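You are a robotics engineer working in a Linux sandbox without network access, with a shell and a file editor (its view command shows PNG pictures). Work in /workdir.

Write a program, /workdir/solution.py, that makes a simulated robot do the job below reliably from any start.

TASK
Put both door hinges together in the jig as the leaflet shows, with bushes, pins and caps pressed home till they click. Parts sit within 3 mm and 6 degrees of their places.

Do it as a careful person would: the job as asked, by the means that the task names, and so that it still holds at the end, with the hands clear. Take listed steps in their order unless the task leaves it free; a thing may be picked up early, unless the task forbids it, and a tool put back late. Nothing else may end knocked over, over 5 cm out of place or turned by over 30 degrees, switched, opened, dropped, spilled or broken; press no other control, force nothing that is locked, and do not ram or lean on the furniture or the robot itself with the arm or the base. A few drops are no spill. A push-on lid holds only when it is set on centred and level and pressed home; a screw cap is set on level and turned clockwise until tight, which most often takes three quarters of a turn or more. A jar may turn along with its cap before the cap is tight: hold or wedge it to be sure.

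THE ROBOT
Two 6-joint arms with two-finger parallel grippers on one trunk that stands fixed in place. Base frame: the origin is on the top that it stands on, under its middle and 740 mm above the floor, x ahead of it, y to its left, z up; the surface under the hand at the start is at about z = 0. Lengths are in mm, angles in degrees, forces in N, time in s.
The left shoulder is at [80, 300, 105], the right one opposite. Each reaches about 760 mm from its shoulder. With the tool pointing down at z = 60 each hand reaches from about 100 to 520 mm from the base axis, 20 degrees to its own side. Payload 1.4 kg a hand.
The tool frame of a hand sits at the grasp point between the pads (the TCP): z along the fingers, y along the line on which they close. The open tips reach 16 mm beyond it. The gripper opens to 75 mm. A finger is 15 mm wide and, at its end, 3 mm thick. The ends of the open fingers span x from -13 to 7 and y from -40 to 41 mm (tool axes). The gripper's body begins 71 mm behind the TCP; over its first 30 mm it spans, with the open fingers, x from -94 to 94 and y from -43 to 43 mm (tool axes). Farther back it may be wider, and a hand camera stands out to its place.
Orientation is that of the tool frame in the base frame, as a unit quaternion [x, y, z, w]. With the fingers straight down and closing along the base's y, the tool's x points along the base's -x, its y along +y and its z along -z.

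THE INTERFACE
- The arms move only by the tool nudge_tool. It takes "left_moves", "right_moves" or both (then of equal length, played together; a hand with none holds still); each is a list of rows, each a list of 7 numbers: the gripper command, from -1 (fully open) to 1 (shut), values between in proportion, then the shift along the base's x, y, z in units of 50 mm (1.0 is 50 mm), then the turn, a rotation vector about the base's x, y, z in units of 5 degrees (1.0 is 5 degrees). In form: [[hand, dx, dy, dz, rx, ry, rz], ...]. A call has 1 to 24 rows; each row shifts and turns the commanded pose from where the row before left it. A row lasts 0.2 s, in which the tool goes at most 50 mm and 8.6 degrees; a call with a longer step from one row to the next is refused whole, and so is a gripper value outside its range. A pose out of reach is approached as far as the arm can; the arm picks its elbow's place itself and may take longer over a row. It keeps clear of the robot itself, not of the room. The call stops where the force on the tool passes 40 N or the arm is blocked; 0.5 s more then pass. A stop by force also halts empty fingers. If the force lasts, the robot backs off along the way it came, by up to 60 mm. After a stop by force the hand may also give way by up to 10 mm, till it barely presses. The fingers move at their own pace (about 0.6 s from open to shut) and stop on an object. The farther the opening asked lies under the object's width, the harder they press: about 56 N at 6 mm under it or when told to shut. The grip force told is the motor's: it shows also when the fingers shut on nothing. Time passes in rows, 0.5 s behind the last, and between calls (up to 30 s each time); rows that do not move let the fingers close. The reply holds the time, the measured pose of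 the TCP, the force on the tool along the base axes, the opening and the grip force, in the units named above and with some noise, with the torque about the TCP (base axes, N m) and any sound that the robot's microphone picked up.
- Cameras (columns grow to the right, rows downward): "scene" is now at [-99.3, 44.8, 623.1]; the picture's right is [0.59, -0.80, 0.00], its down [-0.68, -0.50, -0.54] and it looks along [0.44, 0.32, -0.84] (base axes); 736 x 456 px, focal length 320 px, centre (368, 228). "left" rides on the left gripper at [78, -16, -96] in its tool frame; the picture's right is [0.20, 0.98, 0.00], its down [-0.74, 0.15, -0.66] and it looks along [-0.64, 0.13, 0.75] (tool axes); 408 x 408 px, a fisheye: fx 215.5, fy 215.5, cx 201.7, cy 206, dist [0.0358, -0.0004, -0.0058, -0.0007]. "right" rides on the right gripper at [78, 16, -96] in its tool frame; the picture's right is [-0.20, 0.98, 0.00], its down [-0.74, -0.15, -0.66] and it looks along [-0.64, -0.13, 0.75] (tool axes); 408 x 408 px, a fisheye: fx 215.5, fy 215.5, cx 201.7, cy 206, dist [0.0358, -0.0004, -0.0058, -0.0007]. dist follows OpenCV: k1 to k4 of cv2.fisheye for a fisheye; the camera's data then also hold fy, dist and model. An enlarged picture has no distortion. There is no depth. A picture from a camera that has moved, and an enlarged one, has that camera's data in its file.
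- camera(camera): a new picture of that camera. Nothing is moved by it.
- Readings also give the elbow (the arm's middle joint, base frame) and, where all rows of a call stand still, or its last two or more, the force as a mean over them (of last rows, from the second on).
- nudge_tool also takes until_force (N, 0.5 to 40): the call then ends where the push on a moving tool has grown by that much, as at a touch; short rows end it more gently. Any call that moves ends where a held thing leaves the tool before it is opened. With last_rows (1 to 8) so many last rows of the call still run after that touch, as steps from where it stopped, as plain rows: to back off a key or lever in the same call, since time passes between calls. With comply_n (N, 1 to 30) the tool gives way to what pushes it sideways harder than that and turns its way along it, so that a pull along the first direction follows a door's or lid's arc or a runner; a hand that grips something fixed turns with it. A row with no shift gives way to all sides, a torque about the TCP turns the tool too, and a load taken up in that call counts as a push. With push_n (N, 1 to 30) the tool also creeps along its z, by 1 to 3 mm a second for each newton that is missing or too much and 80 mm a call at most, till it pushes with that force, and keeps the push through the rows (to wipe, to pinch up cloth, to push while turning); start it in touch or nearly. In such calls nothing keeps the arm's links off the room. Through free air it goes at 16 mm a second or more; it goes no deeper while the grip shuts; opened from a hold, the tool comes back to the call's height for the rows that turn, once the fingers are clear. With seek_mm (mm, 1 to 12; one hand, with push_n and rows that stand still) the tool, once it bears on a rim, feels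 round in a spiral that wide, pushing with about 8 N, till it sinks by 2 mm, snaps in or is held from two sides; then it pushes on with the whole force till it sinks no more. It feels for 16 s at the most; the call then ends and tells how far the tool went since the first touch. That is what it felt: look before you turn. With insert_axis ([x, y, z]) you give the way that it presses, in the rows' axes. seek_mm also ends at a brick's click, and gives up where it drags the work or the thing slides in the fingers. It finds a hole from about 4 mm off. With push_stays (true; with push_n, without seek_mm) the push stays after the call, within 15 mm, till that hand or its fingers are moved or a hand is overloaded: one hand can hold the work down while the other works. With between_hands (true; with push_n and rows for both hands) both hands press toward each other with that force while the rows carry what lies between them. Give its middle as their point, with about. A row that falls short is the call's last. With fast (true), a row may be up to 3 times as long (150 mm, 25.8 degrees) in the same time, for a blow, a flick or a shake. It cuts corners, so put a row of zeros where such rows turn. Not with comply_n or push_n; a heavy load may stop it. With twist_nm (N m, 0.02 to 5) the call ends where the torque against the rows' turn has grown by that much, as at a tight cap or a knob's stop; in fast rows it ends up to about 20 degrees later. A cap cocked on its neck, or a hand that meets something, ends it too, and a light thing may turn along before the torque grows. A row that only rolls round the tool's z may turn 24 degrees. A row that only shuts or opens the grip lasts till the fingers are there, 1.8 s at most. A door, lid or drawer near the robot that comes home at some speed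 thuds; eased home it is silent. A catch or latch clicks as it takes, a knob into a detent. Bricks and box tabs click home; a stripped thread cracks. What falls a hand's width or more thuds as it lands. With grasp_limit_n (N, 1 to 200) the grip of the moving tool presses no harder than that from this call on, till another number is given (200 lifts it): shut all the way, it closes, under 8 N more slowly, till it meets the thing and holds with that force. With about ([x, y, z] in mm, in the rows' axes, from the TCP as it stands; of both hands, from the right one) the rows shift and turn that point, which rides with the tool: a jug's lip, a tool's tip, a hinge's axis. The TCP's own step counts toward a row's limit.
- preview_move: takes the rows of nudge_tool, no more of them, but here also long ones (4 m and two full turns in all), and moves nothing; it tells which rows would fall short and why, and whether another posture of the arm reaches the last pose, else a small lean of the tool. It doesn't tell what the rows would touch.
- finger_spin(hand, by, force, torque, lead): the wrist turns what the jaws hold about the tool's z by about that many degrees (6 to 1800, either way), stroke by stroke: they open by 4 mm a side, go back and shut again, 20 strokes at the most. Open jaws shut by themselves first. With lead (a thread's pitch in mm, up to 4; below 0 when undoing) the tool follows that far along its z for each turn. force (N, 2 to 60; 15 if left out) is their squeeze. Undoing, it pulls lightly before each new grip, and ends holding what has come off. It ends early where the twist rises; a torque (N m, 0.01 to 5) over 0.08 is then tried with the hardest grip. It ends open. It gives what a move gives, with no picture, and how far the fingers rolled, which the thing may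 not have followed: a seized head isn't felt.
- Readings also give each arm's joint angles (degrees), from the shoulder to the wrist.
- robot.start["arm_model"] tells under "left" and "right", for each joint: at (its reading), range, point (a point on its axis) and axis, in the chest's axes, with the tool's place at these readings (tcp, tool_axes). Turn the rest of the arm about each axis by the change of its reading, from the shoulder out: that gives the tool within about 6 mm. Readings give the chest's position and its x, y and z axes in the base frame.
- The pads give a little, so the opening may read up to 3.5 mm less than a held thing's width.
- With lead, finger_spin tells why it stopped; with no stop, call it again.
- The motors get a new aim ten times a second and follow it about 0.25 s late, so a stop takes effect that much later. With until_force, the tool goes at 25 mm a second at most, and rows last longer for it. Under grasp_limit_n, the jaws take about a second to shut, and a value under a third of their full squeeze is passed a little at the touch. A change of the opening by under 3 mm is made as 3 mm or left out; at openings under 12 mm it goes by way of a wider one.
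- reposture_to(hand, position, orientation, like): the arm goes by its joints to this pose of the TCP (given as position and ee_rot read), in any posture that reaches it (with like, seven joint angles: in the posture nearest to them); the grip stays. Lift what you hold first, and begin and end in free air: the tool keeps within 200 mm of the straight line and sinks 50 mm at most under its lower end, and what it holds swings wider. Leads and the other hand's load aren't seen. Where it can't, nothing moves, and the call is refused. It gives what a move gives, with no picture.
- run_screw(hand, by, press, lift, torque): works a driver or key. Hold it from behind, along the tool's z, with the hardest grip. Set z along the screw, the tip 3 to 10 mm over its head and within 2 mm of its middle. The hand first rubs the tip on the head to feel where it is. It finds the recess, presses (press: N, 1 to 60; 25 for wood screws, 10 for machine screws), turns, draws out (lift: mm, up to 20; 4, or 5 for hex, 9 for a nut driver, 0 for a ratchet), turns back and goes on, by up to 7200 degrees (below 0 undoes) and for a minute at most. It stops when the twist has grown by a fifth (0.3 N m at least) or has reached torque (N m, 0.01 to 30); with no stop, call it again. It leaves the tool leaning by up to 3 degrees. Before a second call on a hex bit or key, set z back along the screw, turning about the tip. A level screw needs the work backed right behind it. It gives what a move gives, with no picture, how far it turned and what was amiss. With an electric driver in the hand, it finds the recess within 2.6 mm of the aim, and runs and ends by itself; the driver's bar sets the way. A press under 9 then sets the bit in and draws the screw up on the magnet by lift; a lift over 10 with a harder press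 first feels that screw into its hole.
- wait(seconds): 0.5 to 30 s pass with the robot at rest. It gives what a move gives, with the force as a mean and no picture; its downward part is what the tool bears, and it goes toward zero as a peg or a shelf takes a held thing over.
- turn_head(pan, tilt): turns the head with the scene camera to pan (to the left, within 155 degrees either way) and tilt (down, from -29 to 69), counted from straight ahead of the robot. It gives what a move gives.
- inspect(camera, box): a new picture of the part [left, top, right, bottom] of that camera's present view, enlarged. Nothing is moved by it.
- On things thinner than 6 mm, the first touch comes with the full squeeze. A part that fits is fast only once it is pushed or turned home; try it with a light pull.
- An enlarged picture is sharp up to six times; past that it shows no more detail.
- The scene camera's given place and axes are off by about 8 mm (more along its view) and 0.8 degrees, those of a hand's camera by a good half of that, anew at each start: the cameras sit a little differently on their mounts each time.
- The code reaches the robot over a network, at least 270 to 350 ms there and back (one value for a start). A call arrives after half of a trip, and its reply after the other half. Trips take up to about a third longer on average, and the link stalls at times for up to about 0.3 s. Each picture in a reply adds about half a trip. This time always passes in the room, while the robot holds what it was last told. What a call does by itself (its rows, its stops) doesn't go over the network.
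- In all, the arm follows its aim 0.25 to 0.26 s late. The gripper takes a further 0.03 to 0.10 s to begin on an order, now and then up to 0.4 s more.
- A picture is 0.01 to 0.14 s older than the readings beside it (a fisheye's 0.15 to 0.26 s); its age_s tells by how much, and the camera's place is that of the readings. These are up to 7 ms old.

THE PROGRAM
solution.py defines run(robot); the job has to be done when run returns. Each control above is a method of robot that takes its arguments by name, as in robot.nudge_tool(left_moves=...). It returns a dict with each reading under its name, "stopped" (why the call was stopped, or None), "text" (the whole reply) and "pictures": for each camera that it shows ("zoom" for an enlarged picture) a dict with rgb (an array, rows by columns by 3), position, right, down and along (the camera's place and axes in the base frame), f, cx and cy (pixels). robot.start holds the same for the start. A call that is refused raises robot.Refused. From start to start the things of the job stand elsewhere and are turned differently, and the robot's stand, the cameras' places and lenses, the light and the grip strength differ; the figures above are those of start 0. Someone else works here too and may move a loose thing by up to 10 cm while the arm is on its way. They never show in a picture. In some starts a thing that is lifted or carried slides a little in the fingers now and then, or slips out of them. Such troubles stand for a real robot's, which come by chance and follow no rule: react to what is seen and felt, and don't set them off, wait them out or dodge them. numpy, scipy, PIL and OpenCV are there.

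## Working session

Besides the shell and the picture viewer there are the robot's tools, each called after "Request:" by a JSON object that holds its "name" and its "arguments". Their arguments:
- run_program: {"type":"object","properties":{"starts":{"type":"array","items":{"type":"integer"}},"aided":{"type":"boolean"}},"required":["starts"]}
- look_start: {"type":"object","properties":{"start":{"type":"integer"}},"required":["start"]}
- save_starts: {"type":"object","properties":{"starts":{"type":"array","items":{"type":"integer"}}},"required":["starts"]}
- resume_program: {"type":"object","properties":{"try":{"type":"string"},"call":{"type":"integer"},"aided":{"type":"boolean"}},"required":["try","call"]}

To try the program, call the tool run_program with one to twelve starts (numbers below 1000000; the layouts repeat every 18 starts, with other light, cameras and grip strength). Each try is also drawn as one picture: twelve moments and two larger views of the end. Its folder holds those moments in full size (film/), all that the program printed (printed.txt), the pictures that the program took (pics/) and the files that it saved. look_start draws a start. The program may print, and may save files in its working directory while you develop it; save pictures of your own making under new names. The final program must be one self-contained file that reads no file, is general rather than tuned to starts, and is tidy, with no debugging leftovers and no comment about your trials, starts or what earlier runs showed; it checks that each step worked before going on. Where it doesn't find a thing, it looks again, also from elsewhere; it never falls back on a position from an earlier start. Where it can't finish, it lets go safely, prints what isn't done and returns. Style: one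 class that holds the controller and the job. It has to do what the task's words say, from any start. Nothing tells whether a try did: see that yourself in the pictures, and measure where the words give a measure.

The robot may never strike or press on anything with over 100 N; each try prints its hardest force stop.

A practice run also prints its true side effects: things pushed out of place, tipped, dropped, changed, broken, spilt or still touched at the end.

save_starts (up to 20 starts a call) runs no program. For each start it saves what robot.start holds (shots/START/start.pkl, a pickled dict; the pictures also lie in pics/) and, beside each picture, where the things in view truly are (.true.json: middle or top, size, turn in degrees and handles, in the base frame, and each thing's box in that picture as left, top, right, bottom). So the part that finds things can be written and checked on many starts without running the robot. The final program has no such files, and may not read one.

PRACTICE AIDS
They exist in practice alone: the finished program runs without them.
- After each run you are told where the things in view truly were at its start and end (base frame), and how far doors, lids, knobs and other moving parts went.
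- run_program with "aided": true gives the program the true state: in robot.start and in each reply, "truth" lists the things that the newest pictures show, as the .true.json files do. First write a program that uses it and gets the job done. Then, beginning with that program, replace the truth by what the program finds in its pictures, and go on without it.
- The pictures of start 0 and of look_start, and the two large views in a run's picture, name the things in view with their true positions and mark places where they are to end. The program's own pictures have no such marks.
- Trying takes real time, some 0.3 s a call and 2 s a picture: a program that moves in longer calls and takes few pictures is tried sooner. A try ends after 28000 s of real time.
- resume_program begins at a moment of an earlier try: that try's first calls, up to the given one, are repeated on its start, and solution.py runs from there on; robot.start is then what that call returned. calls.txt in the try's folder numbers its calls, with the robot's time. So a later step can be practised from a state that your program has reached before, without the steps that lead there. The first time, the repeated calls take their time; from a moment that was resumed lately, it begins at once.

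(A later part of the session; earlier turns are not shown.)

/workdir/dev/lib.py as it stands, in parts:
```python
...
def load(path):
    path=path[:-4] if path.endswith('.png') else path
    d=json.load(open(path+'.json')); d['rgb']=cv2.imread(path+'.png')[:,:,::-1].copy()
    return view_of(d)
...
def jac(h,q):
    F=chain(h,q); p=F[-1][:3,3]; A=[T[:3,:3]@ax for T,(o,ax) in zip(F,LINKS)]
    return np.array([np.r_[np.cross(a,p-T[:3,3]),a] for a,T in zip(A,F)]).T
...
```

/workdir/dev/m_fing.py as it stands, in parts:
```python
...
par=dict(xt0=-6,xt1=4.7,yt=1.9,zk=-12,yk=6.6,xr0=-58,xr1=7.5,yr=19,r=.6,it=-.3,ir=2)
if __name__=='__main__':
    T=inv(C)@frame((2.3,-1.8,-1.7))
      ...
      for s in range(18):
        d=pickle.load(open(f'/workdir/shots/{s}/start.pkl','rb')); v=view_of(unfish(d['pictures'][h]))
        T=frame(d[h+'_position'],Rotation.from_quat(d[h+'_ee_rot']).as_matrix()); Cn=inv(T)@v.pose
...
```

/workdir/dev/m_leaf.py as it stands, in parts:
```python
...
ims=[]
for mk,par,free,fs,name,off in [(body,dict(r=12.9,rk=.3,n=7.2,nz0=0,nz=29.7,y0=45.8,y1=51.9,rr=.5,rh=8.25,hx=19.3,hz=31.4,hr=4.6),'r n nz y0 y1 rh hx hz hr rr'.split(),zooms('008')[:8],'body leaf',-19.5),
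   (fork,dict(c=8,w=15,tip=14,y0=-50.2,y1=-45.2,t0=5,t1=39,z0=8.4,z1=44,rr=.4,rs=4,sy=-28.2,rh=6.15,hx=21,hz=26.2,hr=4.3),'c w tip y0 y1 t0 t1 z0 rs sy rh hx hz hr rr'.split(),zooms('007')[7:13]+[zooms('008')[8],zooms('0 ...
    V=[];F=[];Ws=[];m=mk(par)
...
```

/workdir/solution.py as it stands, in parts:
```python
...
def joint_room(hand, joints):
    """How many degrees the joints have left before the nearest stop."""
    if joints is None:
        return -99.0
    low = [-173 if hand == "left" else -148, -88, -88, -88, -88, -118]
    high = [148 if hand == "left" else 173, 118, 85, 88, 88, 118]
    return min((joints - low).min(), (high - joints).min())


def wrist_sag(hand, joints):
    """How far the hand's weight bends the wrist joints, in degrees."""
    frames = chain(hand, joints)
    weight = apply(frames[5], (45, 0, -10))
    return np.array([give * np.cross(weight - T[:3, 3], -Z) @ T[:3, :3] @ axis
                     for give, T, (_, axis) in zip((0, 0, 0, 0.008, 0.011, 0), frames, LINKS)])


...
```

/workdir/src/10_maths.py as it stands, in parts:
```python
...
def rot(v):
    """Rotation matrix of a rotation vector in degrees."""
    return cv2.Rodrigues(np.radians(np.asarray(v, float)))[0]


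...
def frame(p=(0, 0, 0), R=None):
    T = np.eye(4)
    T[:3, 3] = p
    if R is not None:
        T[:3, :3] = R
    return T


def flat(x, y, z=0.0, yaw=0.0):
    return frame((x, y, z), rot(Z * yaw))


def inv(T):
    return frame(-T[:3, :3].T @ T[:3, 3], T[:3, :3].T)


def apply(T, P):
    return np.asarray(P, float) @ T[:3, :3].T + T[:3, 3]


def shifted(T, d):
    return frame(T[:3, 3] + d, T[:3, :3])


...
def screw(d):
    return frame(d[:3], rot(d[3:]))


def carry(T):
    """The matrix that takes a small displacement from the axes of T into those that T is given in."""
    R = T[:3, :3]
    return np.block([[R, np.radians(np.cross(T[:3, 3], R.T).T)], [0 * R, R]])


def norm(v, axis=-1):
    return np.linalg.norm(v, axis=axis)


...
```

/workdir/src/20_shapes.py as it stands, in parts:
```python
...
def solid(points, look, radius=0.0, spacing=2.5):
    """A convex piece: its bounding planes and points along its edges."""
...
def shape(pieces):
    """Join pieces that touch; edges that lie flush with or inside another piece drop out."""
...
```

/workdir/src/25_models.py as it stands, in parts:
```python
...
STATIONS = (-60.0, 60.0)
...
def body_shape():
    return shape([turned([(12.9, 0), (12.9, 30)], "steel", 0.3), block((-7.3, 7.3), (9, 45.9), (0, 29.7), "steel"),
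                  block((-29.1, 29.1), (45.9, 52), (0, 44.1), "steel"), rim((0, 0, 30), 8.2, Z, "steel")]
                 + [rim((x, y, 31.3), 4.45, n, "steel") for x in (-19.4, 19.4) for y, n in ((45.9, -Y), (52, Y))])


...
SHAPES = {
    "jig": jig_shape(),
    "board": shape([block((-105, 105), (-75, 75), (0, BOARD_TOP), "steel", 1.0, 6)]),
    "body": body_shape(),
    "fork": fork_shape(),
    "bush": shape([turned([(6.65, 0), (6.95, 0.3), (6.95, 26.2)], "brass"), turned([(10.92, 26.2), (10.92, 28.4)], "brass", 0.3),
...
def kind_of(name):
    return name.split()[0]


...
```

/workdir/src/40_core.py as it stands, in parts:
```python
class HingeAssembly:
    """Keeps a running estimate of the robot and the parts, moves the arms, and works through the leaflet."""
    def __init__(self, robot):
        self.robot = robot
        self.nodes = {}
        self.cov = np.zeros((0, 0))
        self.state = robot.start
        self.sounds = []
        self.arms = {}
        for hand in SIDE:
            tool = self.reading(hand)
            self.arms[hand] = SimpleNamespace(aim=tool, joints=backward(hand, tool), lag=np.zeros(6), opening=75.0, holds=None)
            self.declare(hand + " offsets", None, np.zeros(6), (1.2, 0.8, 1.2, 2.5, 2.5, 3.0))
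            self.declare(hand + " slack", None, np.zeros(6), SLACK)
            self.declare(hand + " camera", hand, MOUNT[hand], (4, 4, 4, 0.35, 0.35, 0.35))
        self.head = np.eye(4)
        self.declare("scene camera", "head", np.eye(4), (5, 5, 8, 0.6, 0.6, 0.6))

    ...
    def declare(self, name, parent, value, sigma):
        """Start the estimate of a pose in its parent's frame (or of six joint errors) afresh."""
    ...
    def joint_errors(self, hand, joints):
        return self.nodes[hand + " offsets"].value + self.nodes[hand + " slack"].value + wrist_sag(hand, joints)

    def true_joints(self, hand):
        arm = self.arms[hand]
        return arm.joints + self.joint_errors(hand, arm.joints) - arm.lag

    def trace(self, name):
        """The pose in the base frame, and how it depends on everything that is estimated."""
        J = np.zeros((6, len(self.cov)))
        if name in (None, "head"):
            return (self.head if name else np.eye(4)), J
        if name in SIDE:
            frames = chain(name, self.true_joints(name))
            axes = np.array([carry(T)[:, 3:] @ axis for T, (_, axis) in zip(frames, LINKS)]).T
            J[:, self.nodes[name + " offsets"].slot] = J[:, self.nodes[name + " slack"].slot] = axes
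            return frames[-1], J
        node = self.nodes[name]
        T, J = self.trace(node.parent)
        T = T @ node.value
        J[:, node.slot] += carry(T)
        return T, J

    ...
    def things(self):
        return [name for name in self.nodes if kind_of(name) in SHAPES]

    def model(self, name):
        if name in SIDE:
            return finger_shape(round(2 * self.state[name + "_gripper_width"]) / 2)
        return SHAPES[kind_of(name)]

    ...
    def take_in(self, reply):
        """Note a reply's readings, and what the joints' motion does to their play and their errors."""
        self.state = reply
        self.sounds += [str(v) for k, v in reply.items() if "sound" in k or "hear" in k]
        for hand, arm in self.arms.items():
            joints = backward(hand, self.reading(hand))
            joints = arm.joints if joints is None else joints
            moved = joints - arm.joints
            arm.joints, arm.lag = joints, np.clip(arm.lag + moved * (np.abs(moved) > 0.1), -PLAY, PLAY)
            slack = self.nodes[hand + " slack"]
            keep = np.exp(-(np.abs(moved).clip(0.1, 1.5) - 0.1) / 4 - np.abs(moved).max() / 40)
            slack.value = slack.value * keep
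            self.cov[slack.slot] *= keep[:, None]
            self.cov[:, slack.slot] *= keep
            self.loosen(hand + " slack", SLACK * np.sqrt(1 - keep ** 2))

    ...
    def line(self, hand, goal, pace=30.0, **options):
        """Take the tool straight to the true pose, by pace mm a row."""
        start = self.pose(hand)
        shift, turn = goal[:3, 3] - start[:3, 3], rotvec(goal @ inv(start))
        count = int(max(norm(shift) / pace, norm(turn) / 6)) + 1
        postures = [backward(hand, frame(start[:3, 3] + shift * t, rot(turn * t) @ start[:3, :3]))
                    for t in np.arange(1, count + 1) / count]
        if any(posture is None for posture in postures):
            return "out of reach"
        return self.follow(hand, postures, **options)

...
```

View /workdir/view/b.png

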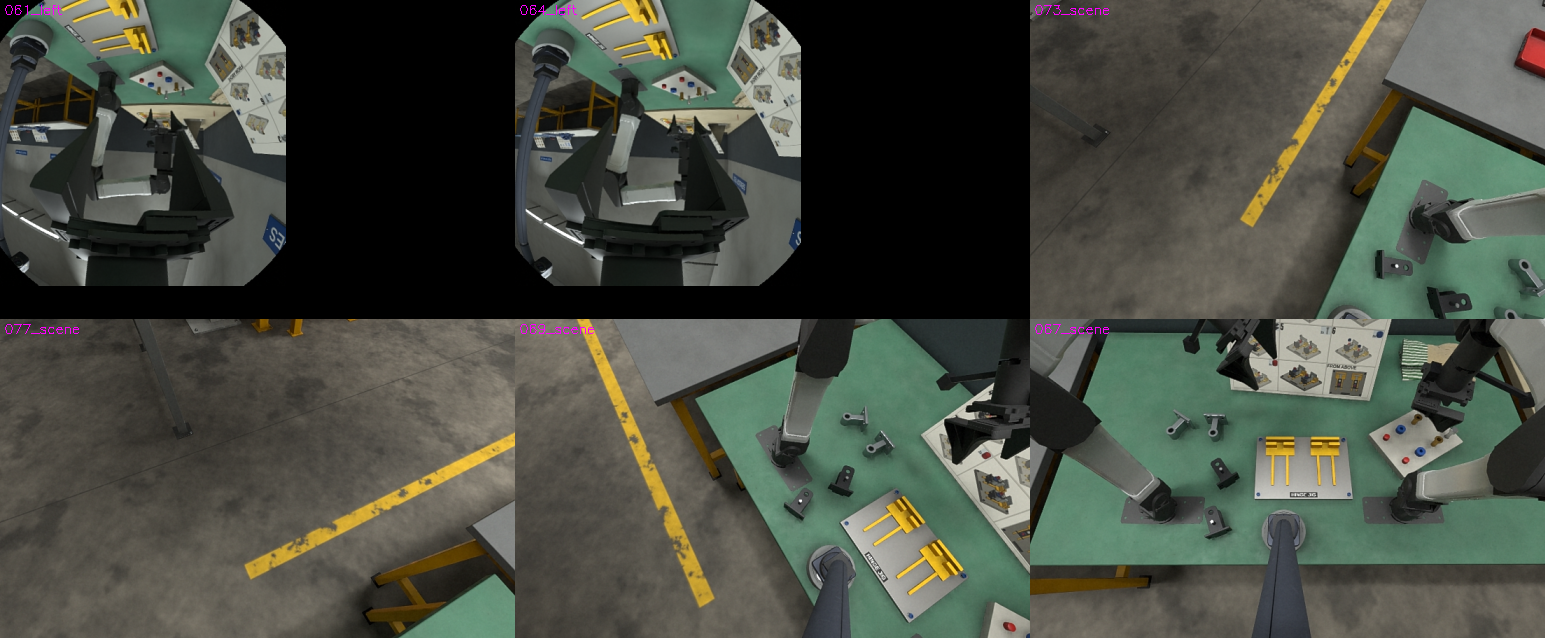

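```bash
cd /workdir; cat > src/15_arm.py <<'E'
# ------------------------------------------------------------------- the arm
SIDE = {"left": 1, "right": -1}
DOWN = np.diag([-1.0, 1.0, -1.0])
FLANGE = frame((166.3, 0, -44), [[0, 0, 1], [0, 1, 0], [-1, 0, 0]])
LINKS = [((0, 0, 0), 2), ((20, 0, 0), 1), ((0, 0, 264), 1), ((245, 0, 60), 1), ((74, 0, 0), 2), ((0, 0, 0), 0)]
MOUNT = {"left": screw(np.array([78.1, -16.2, -95.5, -34.34, -27.95, 74.72])),
         "right": screw(np.array([78.1, 16.1, -96.2, -29.50, -36.25, 96.81]))}
FRICTION = np.array([0.20, 0.45, 0.48, 0.40, 0.44, 0.40])  # degrees by which a moving joint trails its aim
PLAY = np.array([0.16, 0.04, 0.02, 0.05, 0.08, 0.03])  # degrees by which a link trails its motor
SLACK = np.array([0.10, 0.08, 0.10, 0.20, 0.25, 0.15])  # joint errors that change from posture to posture
MAST = [((0, 0, -20), (0, 0, 13), 60), ((41, 0, 0), (-174, 0, 600), 20)]  # rods: two ends and a radius


def foot(hand):
    return np.array([60.0, 300.0 * SIDE[hand], 105.0])


def chain(hand, joints):
    """The frames of the six links and of the tool, for one posture or for many."""
    angles = np.radians(joints)
    T, frames = frame(foot(hand)), []
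    for k, (offset, axis) in enumerate(LINKS):
        step = np.tile(frame(offset), angles.shape[:-1] + (1, 1))
        i, j = (axis + 1) % 3, (axis + 2) % 3
        step[..., i, i] = step[..., j, j] = np.cos(angles[..., k])
        step[..., j, i] = np.sin(angles[..., k])
        step[..., i, j] = -step[..., j, i]
        T = T @ step
        frames.append(T)
    return frames + [T @ FLANGE]


def forward(hand, joints):
    return chain(hand, joints)[-1]


def backward(hand, tool):
    """The joint angles for one tool pose or for many; beyond its reach the elbow comes out past its stop."""
    wrist = tool @ inv(FLANGE)
    x, y, z = np.moveaxis(wrist[..., :3, 3] - foot(hand), -1, 0)
    turn = np.arctan2(y, x)
    c, s = np.cos(turn)[..., None], np.sin(turn)[..., None]
    out, across = c * wrist[..., 0, :] + s * wrist[..., 1, :], c * wrist[..., 1, :] - s * wrist[..., 0, :]
    pitch = np.arctan2(-wrist[..., 2, 0], out[..., 0])
    r, z = np.hypot(x, y) - 20 - 74 * np.cos(pitch), z + 74 * np.sin(pitch)
    cosine = (264 ** 2 + r * r + z * z - 245 ** 2 - 60 ** 2) / (2 * 264 * np.hypot(r, z))
    upper = np.arctan2(r, z) - np.arccos(np.clip(cosine, -1, 1))
    lower = np.arctan2(60, 245) - np.arctan2(z - 264 * np.cos(upper), r - 264 * np.sin(upper))
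    return np.degrees(np.stack([turn, upper, np.where(cosine < 0.995, lower - upper, -3), pitch - lower,
                                np.arcsin(np.clip(across[..., 0], -1, 1)), np.arctan2(-across[..., 2], across[..., 1])], -1))


def joint_room(hand, joints):
    """How many degrees the joints have left before the nearest stop."""
    low = [-173 if hand == "left" else -148, -88, -88, -88, -88, -118]
    high = [148 if hand == "left" else 173, 118, 85, 88, 88, 118]
    return np.minimum(joints - low, high - joints).min(-1)


def joint_axes(frames):
    """What one degree of each joint does to the tool, as displacements in the base frame."""
    return np.array([carry(T)[:, 3 + axis] for T, (_, axis) in zip(frames, LINKS)]).T


def wrist_sag(hand, joints):
    """How far the hand's weight bends the wrist joints, in degrees."""
    frames = chain(hand, joints)
    weight = apply(frames[5], (45, 0, -10))
    return np.array([give * np.cross(weight - T[:3, 3], -Z) @ T[:3, axis]
                     for give, T, (_, axis) in zip((0, 0, 0, 0.008, 0.011, 0), frames, LINKS)])


def pointing(yaw=0.0, pitch=0.0):
    """Tool axes: fingers down, turned by yaw, their tips swung away from the camera by pitch."""
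    return rot(Z * yaw) @ rot(-Y * pitch) @ DOWN


def arm_balls(hand, opening):
    """Balls that cover an arm, as rows of link, x, y, z, radius."""
    w = opening / 2
    finger = [(0, 1, 12, 7), (6, 7, -29, 5), (-15, 4, -3, 6), (-37, 7, -18, 7), (-56, 9, -42, 10), (1, 13, -65, 15),
              (-40, 13, -68, 16), (-79, 15, -73, 21)]
    return np.array([(6, x, s * (y + w), z, r) for x, y, z, r in finger for s in (-1, 1)]
                    + [(6, x, s * 33, -86, 15) for x in (-7, -40, -70) for s in (-1, 1)]
                    + [(6, -44, 0, -125, 32), (6, 86, -19.5 * SIDE[hand], -112, 15), (6, 40, -10 * SIDE[hand], -118, 6),
                       (4, 0, 0, 40, 38), (3, 0, 0, 0, 38), (3, 54, 0, 0, 34)]
                    + [(2, x, 0, 60, 30) for x in (50, 100, 150, 200)] + [(2, 0, 0, 0, 44), (2, 10, 0, 45, 40)]
                    + [(1, 0, 0, z, 34) for z in (0, 55, 110, 165, 215)] + [(0, 0, 0, z, 40) for z in (-90, -45)], float)


def place_balls(frames, balls):
    T = np.stack(frames, -3)[..., balls[:, 0].astype(int), :, :]
    return (T[..., :3, :3] @ balls[:, 1:4, None])[..., 0] + T[..., :3, 3]


def rod_distance(P, a, b):
    """The distances of points from the line between a and b."""
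    d = np.subtract(b, a)
    t = np.clip(((P - a) * d).sum(-1) / (d * d).sum(-1), 0, 1)
    return norm(P - a - t[..., None] * d)


def own_room(hand, joints, opening):
    """How many mm the arm keeps from its own base and upper arm, and from the head's mast."""
    frames, balls = chain(hand, joints), arm_balls(hand, opening)
    P, radius = place_balls(frames, balls), balls[:, 4]
    room = np.min([(rod_distance(P, a, b) - r - radius).min(-1) for a, b, r in MAST], axis=0)
    low = balls[:, 0] == 6
    for link, a, b, r in ((0, (0, 0, -105), (0, 0, -35), 39), (0, (25, -10, 5), (25, 10, 5), 41.5),
                          (1, (-17, 0, 0), (-17, 0, 264), 55.5)):
        a, b = (frames[link][..., None, :3, :] @ np.r_[end, 1] for end in (a, b))
        room = np.minimum(room, (rod_distance(P[..., low, :], a, b) - r - radius[low]).min(-1))
    return room
E
python3 - <<'E'
s=open('src/40_core.py').read()
s=s.replace('''            axes = np.array([carry(T)[:, 3:] @ axis for T, (_, axis) in zip(frames, LINKS)]).T
            J[:, self.nodes[name + " offsets"].slot] = J[:, self.nodes[name + " slack"].slot] = axes
''','''            J[:, self.nodes[name + " offsets"].slot] = J[:, self.nodes[name + " slack"].slot] = joint_axes(frames)
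''')
s=s.replace("            joints = arm.joints if joints is None else joints\n","")
s=s.replace("if any(posture is None for posture in postures):","if joint_room(hand, np.array(postures) - self.joint_errors(hand, postures[-1])).min() < -0.5:")
open('src/40_core.py','w').write(s)
s=open('src/25_models.py').read()
s=s.replace('''    "body": body_shape(),''','''    "leaflet": shape([solid([(x, y, z) for x in (-210, 210) for y, z in ((-96, 0), (96, 0), (0, 265))], "steel", 0, 12)]),
    "body": body_shape(),''')
s+='''

def gap_to(model, P):
    """How far points in the model's frame lie outside it; beyond 20 mm, how far outside its box."""
    gap = norm(np.maximum(np.maximum(model.low - P, P - model.high), 0))
    near = gap < 20
    if near.any():
        gap[near] = np.min([(P[near] @ piece.planes[:, :3].T + piece.planes[:, 3]).max(1) for piece in model.solids], axis=0)
    return gap


def finger_balls(opening):
    """Points on the fingers' outsides, fine enough to tell what they would touch among the parts."""
    rows = []
    for z, ys in ((15.5, (0, 2)), (9, (0, 3)), (2, (0, 4)), (-6, (0, 5.5)), (-14, (0, 7)), (-26, (1, 12)), (-40, (1, 17))):
        xs = np.linspace(6.5 + (15 - z) * 0.035, -8 - (15 - z) * 0.86, 4 if z > -10 else 6)
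        rows += [(6, x, s * (opening / 2 + y), z, 0) for x in xs for y in ys for s in (-1, 1)]
    return np.array(rows)


# Where a part is pinched: the point between the pads, the line they close on (None: any line across a round part),
# the part's width there, and how much less such a grip is liked.
PINCHES = {
    "body": [((0, 30, 22), 0, 14.6, 0), ((0, 24, 24), 0, 14.6, 1), ((0, 49, 38.5), 90, 6.1, 4)],
    "fork": [((0, -24, 39), 0, 30, 0), ((0, -17, 39), 0, 30, 1), ((0, -28.1, 55), None, 8, 8)],
    "bush": [((0, 0, 27.3), None, 22, 0)],
    "pin": [((0, 0, 51), None, 18, 0)],
    "roller": [((0, 0, 9), None, 24, 0)],
    "cap": [((0, 0, 8.5), None, 16, 0)],
}
PAD = np.array([-1.5, 0, 9.0])  # that point in the tool frame
ROUND = ("bush", "pin", "roller", "cap")
'''
open('src/25_models.py','w').write(s)
E
cat > src/42_plan.py <<'E'
    # -------------------------------------------------------------- planning
    def room(self, hand, postures, opening, margin=0.0, load=None, skip=()):
        """For each true posture, how many mm the arm (and its load: a name and a pose in the tool frame) has to spare.

        The fingers and the load are to keep the margin from the things on the bench."""
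        other = "right" if hand == "left" else "left"
        read = postures - self.joint_errors(hand, self.arms[hand].joints)
        room = np.minimum(own_room(hand, read, opening) - 4, own_room(hand, postures, opening) + 2)
        room = np.minimum(room, 4 * (joint_room(hand, read) - 1.5))
        frames, coarse = chain(hand, postures), arm_balls(hand, opening)
        P = place_balls(frames, coarse)
        far = arm_balls(other, 75)
        between = norm(P[:, :, None] - place_balls(chain(other, self.true_joints(other)), far)) - far[:, 4] - coarse[:, 4, None]
        room = np.minimum(room, between.min((1, 2)) - 25)
        if self.wall is not None:
            room = np.minimum(room, (P @ self.wall[:3] + self.wall[3] - coarse[:, 4]).min(1) - 15)
        coarse = coarse[(coarse[:, 0] > 0) & ((coarse[:, 0] < 6) | (coarse[:, 3] < -50))]
        balls = [finger_balls(opening), coarse + [0, 0, 0, 0, 5]]
        if load:
            points = apply(load[1], self.model(load[0]).P[::7])
            balls.append(np.c_[np.full(len(points), 6), points, np.zeros(len(points))])
            room = np.minimum(room, self.room_of_load(hand, frames, place_balls(frames, balls[-1])) - margin)
        balls = np.vstack(balls)
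        P, radius = place_balls(frames, balls), balls[:, 4] + margin
        room = np.minimum(room, (P[..., 2] - radius).min(1))
        for name in self.things():
            if name not in skip and self.nodes[name].parent != hand and not (load and name == load[0]):
                gap = gap_to(self.model(name), apply(inv(self.pose(name)), P)) - radius
                room = np.minimum(room, gap.min(1) - 10 * (name == "leaflet"))
        return room

    @staticmethod
    def room_of_load(hand, frames, P):
        shoulder = frames[1][:, None, :3, 3]
        rods = MAST + [(foot(hand) * [1, 1, 0], foot(hand) - 35 * Z, 34)]
        return np.min([rod_distance(P, a, b) - r for a, b, r in rods] + [norm(P - shoulder) - 42], axis=0).min(1)

    def path(self, hand, goal, load=None):
        """Postures through which the arm gets to the goal posture clear of everything, or None."""
        start, opening = self.true_joints(hand), max(self.arms[hand].opening, self.state[hand + "_gripper_width"])
        ends = forward(hand, np.array([start, goal]))
        at_ends = self.room(hand, np.array([start, goal]), opening, 10, load).clip(None, 0) - 1

        def free(a, b):
            count = int(np.abs(b - a).max() / 2.5) + 2
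            postures = a + (b - a) * np.linspace(0, 1, count)[:, None]
            away = norm(forward(hand, postures)[:, None, :3, 3] - ends[:, :3, 3])
            return (self.room(hand, postures, opening, 10, load) > (at_ends + 0.1 * away).min(1).clip(None, 0)).all()

        if free(start, goal):
            return [goal]
        rng, count = np.random.default_rng(0), 600
        mixed = start + (goal - start) * rng.uniform(-0.1, 1.1, (count, 6))
        tools = [frame(foot(hand) * [1, 1, 0] + rot(Z * turn) @ (rng.uniform(130, 430), 0, rng.uniform(90, 230)),
                       pointing(turn, rng.uniform(-10, 40))) for turn in mixed[:, 0]]
        vias = backward(hand, np.array(tools))
        vias[:, 5] = mixed[:, 5]
        lifted = backward(hand, np.array([shifted(T, Z * z) for T in ends for z in (20, 40, 70)]))
        vias = np.vstack([lifted, vias])
        vias = vias[self.room(hand, vias, opening, 10, load) > 0]
        weight = np.array([1, 1, 1, 0.7, 0.5, 0.3])
        out, back = (vias[np.argsort(norm((vias - end) * weight))[:40]] for end in (start, goal))
        out, back = ([via for via in near if free(end, via)][:8] for near, end in ((out, start), (back, goal)))
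        pairs = sorted(((a, b) for a in out for b in back), key=lambda pair: norm(np.diff([start, *pair, goal], axis=0) * weight).sum())
        for a, b in pairs[:30]:
            if free(a, b):
                return [a, goal] if free(a, goal) else [b, goal] if free(start, b) else [a, b, goal]
        for via in vias[np.argsort(norm((vias - (start + goal) / 2) * weight))[:80]]:
            a, b = (next((v for v in near[:4] if free(v, via)), None) for near in (out, back))
            if a is not None and b is not None:
                return [a, via, b, goal]
        return None

    def grips(self, name):
        """All the ways to hold the part: tool poses in its frame, with the width, a dislike and the family of each.

        Grips of one family differ only by a turn about a round part's axis."""
        kind, rows = kind_of(name), []
        for point, line, width, dislike in PINCHES[kind]:
            for pitch in range(-35, 41, 5):
                family = len(rows)
                for yaw in range(0, 360, 15) if line is None else (line + 90, line - 90):
                    R = pointing(yaw, pitch)
                    rows.append((frame(point - R @ PAD, R), width, dislike + (pitch / 10) ** 2, family if kind in ROUND else len(rows)))
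        pose, width, dislike, family = map(np.array, zip(*rows))
        own = [gap_to(SHAPES[kind], apply(G, finger_balls(w + 5)[:, 1:4])).min() for G, w in zip(pose, width)]
        keep = np.array(own) > 1.5
        return SimpleNamespace(pose=pose[keep], width=width[keep], dislike=dislike[keep], family=family[keep])

    def cost_at(self, hand, name, grips, way, spare):
        """What it costs to hold the part with each grip all along the way (poses of the part); infinite where it can't be."""
        postures = np.stack([backward(hand, pose @ grips.pose) for pose in way], 1)
        room = 4 * (joint_room(hand, postures).min(1) - 1)
        for width in set(grips.width):
            k = np.flatnonzero((grips.width == width) & (room > 0))
            if len(k):
                room[k] = self.room(hand, postures[k].reshape(-1, 6), width + spare, 0.7, skip=[name]).reshape(len(k), -1).min(1)
        ease = np.minimum(joint_room(hand, postures).min(1), own_room(hand, postures, 30).min(1))
        return np.where(room > 0, 4 / (np.abs(room) + 1) + 40 / (ease.clip(0) + 3) + np.abs(postures[:, 0, 5]) / 150, np.inf)

    def best_carry(self, name, grips, costs_from, costs_to):
        """The cheapest hand and grip for a carry. The grip may name another turn of a round part at the far end."""
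        best = SimpleNamespace(cost=np.inf)
        for hand in SIDE:
            total = (costs_from[hand] + grips.dislike)[:, None] + costs_to[hand] + np.where(grips.family[:, None] == grips.family, 0, np.inf)
            i, j = np.unravel_index(total.argmin(), total.shape)
            if total[i, j] < best.cost:
                best = SimpleNamespace(cost=total[i, j], hand=hand, take=grips.pose[i], give=grips.pose[j], width=grips.width[i])
        return best
E
sed -i 's/        self.head = np.eye(4)/        self.head, self.wall = np.eye(4), None/' src/40_core.py
cat > dev/simplan.py <<'E'
from lib import *
exec(''.join(open(f).read()+'\n' for f in sorted(glob.glob('/workdir/src/4*.py'))))
L=pickle.load(open('/workdir/dev/layouts.pkl','rb'))
def world(s):
    r=SimpleNamespace(start=pickle.load(open(f'/workdir/shots/{s}/start.pkl','rb'))); d=HingeAssembly(r); J=flat(*L[s]['jig'][:2],0,L[s]['jig'][2]); sg=(1,)*6
    d.declare('jig',None,J,sg); c={}
    for t in L[s]['things']:
        k={'body leaf':'body','forked door leaf':'fork','hinge parts board':'board','leaflet':'leaflet'}.get(t['name'])
        if not k: continue
        T=flat(*t['centre'][:2],0,t['yaw'])@frame((0,{'body':-19.5,'fork':18}.get(k,0),0)); n=k if k in('board','leaflet') else '%s %d'%(k,c.setdefault(k,0)); c[k]=c.get(k,0)+1
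        d.declare(n,None,T,sg)
    if 'leaflet' not in d.nodes: d.declare('leaflet',None,J@frame((0,340,0)),sg)
    for k,x,z in(('cap',-75,22),('roller',-25,22),('bush',25,22),('pin',75,5)):
        for i,y in enumerate((-40,40)): d.declare('%s %d'%(k,i),None,d.pose('board')@frame((x,y,z)),sg)
    return d
if __name__=='__main__':
  for s in map(int,sys.argv[1:]):
    d=world(s); J=d.pose('jig'); out=[]; t=time.time()
    for k,p,ways in(('body',(15.5,14.8),[(0,0),(0,35)]),('bush',(15.5,18.6),[(0,8),(0,40)]),('fork',(15.5,10),[(0,0),(-32,0),(-32,30)]),('pin',(15.5,10.5),[(0,0),(0,55)]),('roller',(-12.6,54),[(0,0),(0,32)]),('cap',(-12.6,66),[(0,0),(0,22)])):
        for i,x in enumerate(STATIONS):
            n='%s %d'%(k,i); g=d.grips(n); A=d.pose(n); B=J@frame((x,*p))
            a={h:d.cost_at(h,n,g,[A,shifted(A,35*Z)],14) for h in SIDE}; b={h:d.cost_at(h,n,g,[B@frame((0,*w)) for w in ways],7) for h in SIDE}
            c=d.best_carry(n,g,a,b)
            if c.cost<1e9: out.append('%s%s p%.0f w%.0f c%.0f'%(n.replace(' ',''),c.hand[0].upper(),np.degrees(np.arcsin(-c.take[2,0])),c.width,c.cost))
            else: out.append('%s XX[%s]'%(n,' '.join('%d'%np.isfinite(q[h]).sum() for q in(a,b) for h in SIDE)))
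            d.declare(n,None,B,(1,)*6)
    print(s,'%.0fs'%(time.time()-t),' | '.join(out))
E
cd dev; sed -i 's/A=\[T\[:3,:3\]@ax for T,(o,ax)/A=[T[:3,ax] for T,(o,ax)/' lib.py; timeout 550 python3 simplan.py $(seq 0 17)
```

```text
0 5s body0L p-5 w6 c12 | body 1 XX[18 14 0 0] | bush0L p-0 w22 c7 | bush1L p-0 w22 c6 | fork0L p5 w30 c4 | fork1L p5 w30 c6 | pin0L p-0 w18 c12 | pin1L p-0 w18 c10 | roller0L p-0 w24 c7 | roller1L p-0 w24 c7 | cap0L p-0 w16 c8 | cap1L p-0 w16 c7
1 6s body0L p15 w15 c7 | body1L p15 w15 c8 | bush0R p5 w22 c5 | bush1R p5 w22 c5 | fork0L p-0 w30 c6 | fork1L p-0 w30 c6 | pin0R p-0 w18 c9 | pin1R p-0 w18 c8 | roller0R p-0 w24 c7 | roller1R p-0 w24 c7 | cap0R p-0 w16 c8 | cap1R p-0 w16 c7
2 5s body 0 XX[14 21 0 0] | body 1 XX[14 19 0 0] | bush0L p-0 w22 c6 | bush1L p-0 w22 c6 | fork0L p5 w30 c5 | fork1L p5 w30 c5 | pin0L p-0 w18 c9 | pin1L p-0 w18 c9 | roller0L p-0 w24 c6 | roller1L p-0 w24 c6 | cap0L p-0 w16 c7 | cap1L p-0 w16 c7
3 5s body0R p30 w15 c16 | body 1 XX[6 12 0 6] | bush0R p5 w22 c6 | bush1R p5 w22 c6 | fork0R p-10 w30 c8 | fork1R p-5 w8 c20 | pin0R p-0 w18 c10 | pin1R p-0 w18 c10 | roller0R p-0 w24 c7 | roller1R p-0 w24 c8 | cap0R p-0 w16 c8 | cap1R p-0 w16 c8
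4 6s body0R p15 w15 c7 | body 1 XX[12 2 0 13] | bush0R p5 w22 c5 | bush1R p5 w22 c5 | fork0R p5 w30 c5 | fork1R p-25 w8 c24 | pin0R p-0 w18 c8 | pin1R p-0 w18 c8 | roller0R p-0 w24 c7 | roller1R p-0 w24 c7 | cap0R p-0 w16 c7 | cap1R p-0 w16 c8
5 4s body 0 XX[19 14 0 0] | body 1 XX[21 10 0 0] | bush0L p-5 w22 c6 | bush1L p-0 w22 c6 | fork0L p5 w30 c5 | fork1L p5 w30 c5 | pin 0 XX[194 0 0 0] | pin1L p-0 w18 c9 | roller0L p-0 w24 c6 | roller1L p-0 w24 c6 | cap0L p-0 w16 c7 | cap1L p-0 w16 c7
6 5s body0R p15 w15 c7 | body1R p-5 w6 c11 | bush0R p5 w22 c5 | bush1R p10 w22 c6 | fork0R p-0 w30 c4 | fork1R p-0 w30 c6 | pin0R p-0 w18 c9 | pin1R p-0 w18 c11 | roller0R p-0 w24 c7 | roller1R p-0 w24 c7 | cap0R p-0 w16 c7 | cap1R p-0 w16 c8
7 5s body 0 XX[14 22 0 0] | body 1 XX[13 22 2 0] | bush0L p-0 w22 c7 | bush1L p5 w22 c6 | fork0L p5 w30 c4 | fork1L p5 w30 c6 | pin0L p-0 w18 c10 | pin1L p-0 w18 c9 | roller0L p-0 w24 c7 | roller1L p-0 w24 c7 | cap0L p-0 w16 c7 | cap1L p-0 w16 c7
8 5s body0R p20 w15 c10 | body1R p5 w6 c16 | bush0R p5 w22 c5 | bush1R p-15 w22 c11 | fork0R p-0 w30 c5 | fork 1 XX[228 176 0 0] | pin 0 XX[0 230 0 0] | pin 1 XX[0 214 0 0] | roller0R p-10 w24 c11 | roller 1 XX[0 88 0 0] | cap0R p-10 w16 c12 | cap 1 XX[0 30 0 0]
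9 5s body 0 XX[18 18 0 0] | body1L p-5 w6 c15 | bush0L p-0 w22 c7 | bush1L p-0 w22 c6 | fork0L p5 w30 c4 | fork1L p5 w30 c5 | pin0L p-0 w18 c11 | pin1L p-0 w18 c10 | roller0L p-0 w24 c7 | roller1L p-0 w24 c7 | cap0L p-0 w16 c7 | cap1L p-0 w16 c7
10 5s body0R p15 w15 c6 | body 1 XX[14 8 0 6] | bush0R p5 w22 c5 | bush1R p5 w22 c5 | fork0R p10 w30 c6 | fork1R p20 w8 c20 | pin0R p-0 w18 c9 | pin1R p-0 w18 c9 | roller0R p-0 w24 c7 | roller1R p-0 w24 c7 | cap0R p-0 w16 c7 | cap1R p-0 w16 c7
11 4s body0L p5 w15 c6 | body 1 XX[4 18 2 0] | bush0L p10 w22 c9 | bush1L p5 w22 c7 | fork0L p5 w30 c4 | fork1L p5 w30 c6 | pin 0 XX[61 0 14 0] | pin1L p-0 w18 c11 | roller0L p-0 w24 c8 | roller1L p-0 w24 c7 | cap0L p-0 w16 c8 | cap1L p-0 w16 c8
12 5s body0L p-0 w6 c11 | body1L p15 w15 c7 | bush0L p-10 w22 c10 | bush1R p10 w22 c6 | fork 0 XX[199 0 0 0] | fork1L p-15 w8 c19 | pin 0 XX[0 232 0 0] | pin1R p-0 w18 c13 | roller 0 XX[0 118 0 0] | roller1R p-0 w24 c9 | cap 0 XX[0 83 0 0] | cap1R p-0 w16 c10
13 6s body 0 XX[0 14 0 0] | body 1 XX[0 11 0 1] | bush0R p-5 w22 c8 | bush1R p5 w22 c6 | fork0R p-0 w30 c4 | fork1R p5 w30 c4 | pin 0 XX[226 83 0 0] | pin1R p-0 w18 c11 | roller0R p-0 w24 c7 | roller1R p-0 w24 c7 | cap0R p-0 w16 c8 | cap1R p-0 w16 c7
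14 5s body 0 XX[5 12 1 0] | body 1 XX[22 12 0 0] | bush0L p-0 w22 c7 | bush1L p-0 w22 c6 | fork0L p5 w30 c4 | fork1L p5 w30 c6 | pin0L p-0 w18 c11 | pin1L p-0 w18 c10 | roller0L p-0 w24 c7 | roller1L p-0 w24 c7 | cap0L p-0 w16 c7 | cap1L p-0 w16 c7
15 6s body0L p15 w15 c8 | body 1 XX[14 0 0 13] | bush0R p5 w22 c5 | bush1R p5 w22 c5 | fork0R p-0 w30 c5 | fork1R p-0 w30 c7 | pin0R p-0 w18 c8 | pin1R p-0 w18 c8 | roller0R p-0 w24 c7 | roller1R p-0 w24 c7 | cap0R p-0 w16 c8 | cap1R p-0 w16 c8
16 4s body 0 XX[5 16 1 0] | body 1 XX[20 14 1 0] | bush0L p-0 w22 c6 | bush1L p5 w22 c6 | fork0L p5 w30 c4 | fork1L p-0 w30 c6 | pin0L p-0 w18 c10 | pin1L p-0 w18 c9 | roller0L p-0 w24 c7 | roller1L p-0 w24 c7 | cap0L p-0 w16 c7 | cap1L p-0 w16 c7
17 5s body0R p15 w15 c6 | body1R p15 w15 c8 | bush0R p10 w22 c6 | bush1R p15 w22 c7 | fork0R p-0 w30 c5 | fork1R p20 w30 c16 | pin0R p-0 w18 c15 | pin 1 XX[0 62 0 15] | roller0R p-0 w24 c7 | roller1R p-0 w24 c8 | cap0R p-0 w16 c7 | cap1R p-0 w16 c8
```

```bash
cd /workdir; python3 - <<'E'
s=open('src/25_models.py').read()
s=s.replace('''"body": [((0, 30, 22), 0, 14.6, 0), ((0, 24, 24), 0, 14.6, 1), ((0, 49, 38.5), 90, 6.1, 4)],''','''"body": [((0, 29, 23), 0, 14.6, 0), ((0, 22, 24), 0, 14.6, 1), ((0, 35, 26.5), 0, 14.6, 2), ((0, 49, 38.5), 90, 6.1, 4),
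             ((0, 0, 20), None, 25.8, 8)],''')
open('src/25_models.py','w').write(s)
E
cd dev; cat > why.py <<'E'
from simplan import *
def why(d,h,n,way,spare,top=4):
    g=d.grips(n); rows=[]
    for G,w in zip(g.pose,g.width):
        q=np.array([backward(h,T@G) for T in way]); jr=joint_room(h,q).min()
        if jr<-3: continue
        P=place_balls(chain(h,q),finger_balls(w+spare)); A=arm_balls(h,w+spare); A=A[(A[:,0]>0)&((A[:,0]<6)|(A[:,3]<-50))]; Q=place_balls(chain(h,q),A)
        t={m:min(gap_to(d.model(m),apply(inv(d.pose(m)),P)).min(),(gap_to(d.model(m),apply(inv(d.pose(m)),Q))-A[:,4]-5).min())-10*(m=='leaflet') for m in d.things() if m!=n}
        t['joint']=4*(jr-1.5); t['own']=own_room(h,q,w+spare).min()-4
        rows.append((min(t.values()),'pitch %.0f roll6 %.0f w%.0f'%(np.degrees(np.arcsin(-G[2,0])),q[0,5],w),{k:round(float(v),1) for k,v in t.items() if v<4}))
    rows.sort(key=lambda r:-r[0]); print(h,n,'r=%.0f'%norm((way[0][:3,3]-foot(h))[:2]))
    for r in rows[:top]: print('   ',r[1:])
def build(d,upto):
    for k,p in (('body',(15.5,14.8)),('bush',(15.5,18.6)),('fork',(15.5,10)),('pin',(15.5,10.5)),('roller',(-12.6,54)))[:upto]:
        for i,x in enumerate(STATIONS): d.declare('%s %d'%(k,i),None,d.pose('jig')@frame((x,*p)),(1,)*6)
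if __name__=='__main__':
  for s,h,i in ((5,'left',0),(13,'right',0),(8,'right',0),(8,'right',1),(8,'left',1),(12,'left',0),(12,'right',0)):
    d=world(s); build(d,3); print('start',s,apply(inv(d.pose('jig')),foot(h))); why(d,h,'pin %d'%i,[d.pose('jig')@frame((STATIONS[i],15.5,10.5+z)) for z in(0,55)],7,3)
  for s,h,i in ((5,'left',0),(2,'left',1),(13,'right',0)):
    d=world(s); print('start',s); why(d,h,'body %d'%i,[d.pose('jig')@frame((STATIONS[i],15.5,14.8+z)) for z in(0,35)],7,3)
E
timeout 500 python3 why.py
```

```text
start 5 [-11.52 181.65 105.  ]
left pin 0 r=173
    ('pitch -5 roll6 -1 w18', {'fork 0': 0.5})
    ('pitch -5 roll6 -24 w18', {'fork 0': 0.5})
    ('pitch -5 roll6 33 w18', {'fork 0': 0.5})
start 13 [-47. 179. 105.]
right pin 0 r=164
    ('pitch -5 roll6 -3 w18', {'fork 0': 0.5})
    ('pitch -5 roll6 -14 w18', {'fork 0': 0.5})
    ('pitch -5 roll6 8 w18', {'fork 0': 0.5})
start 8 [ 98.09 -58.21 105.  ]
right pin 0 r=174
    ('pitch -15 roll6 -101 w18', {'fork 0': -0.3, 'fork 1': 0.1})
    ('pitch -15 roll6 -71 w18', {'fork 0': -0.3, 'fork 1': -0.1})
    ('pitch -15 roll6 -85 w18', {'fork 0': -0.3, 'fork 1': 0.3})
start 8 [ 98.09 -58.21 105.  ]
right pin 1 r=83
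    ('pitch -10 roll6 22 w18', {'fork 1': -8.1, 'joint': -7.1, 'own': -5.8})
    ('pitch -5 roll6 25 w18', {'fork 1': -8.2, 'joint': -2.9, 'own': -7.1})
    ('pitch -10 roll6 14 w18', {'fork 1': -8.4, 'joint': -6.0, 'own': -1.8})
start 8 [-501.09  -26.81  105.  ]
left pin 1 r=563
    ('pitch -35 roll6 116 w18', {'fork 1': -1.9, 'joint': 3.9})
    ('pitch 40 roll6 -24 w18', {'fork 1': -2.3})
    ('pitch 40 roll6 -39 w18', {'fork 1': -2.3})
start 12 [-118.09  -55.9   105.  ]
left pin 0 r=92
    ('pitch -5 roll6 -24 w18', {'fork 0': -2.3, 'joint': 1.8, 'own': 2.0})
    ('pitch -10 roll6 -13 w18', {'fork 0': -3.0, 'joint': -2.3})
    ('pitch -10 roll6 -22 w18', {'fork 0': -1.9, 'joint': -3.0, 'own': 3.9})
start 12 [481.09 -87.3  105.  ]
right pin 0 r=551
    ('pitch -30 roll6 115 w18', {'fork 0': -1.2})
    ('pitch -35 roll6 115 w18', {'fork 0': -1.3, 'body 1': 0.2})
    ('pitch 30 roll6 19 w18', {'fork 0': -2.1})
start 5
left body 0 r=173
    ('pitch -5 roll6 10 w26', {})
    ('pitch -5 roll6 -12 w26', {})
    ('pitch -5 roll6 -1 w26', {})
start 2
left body 1 r=172
    ('pitch -5 roll6 27 w26', {})
    ('pitch -5 roll6 16 w26', {})
    ('pitch -5 roll6 -7 w26', {})
start 13
right body 0 r=164
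    ('pitch -10 roll6 17 w26', {})
    ('pitch -10 roll6 -13 w26', {})
    ('pitch -10 roll6 -3 w26', {})
```

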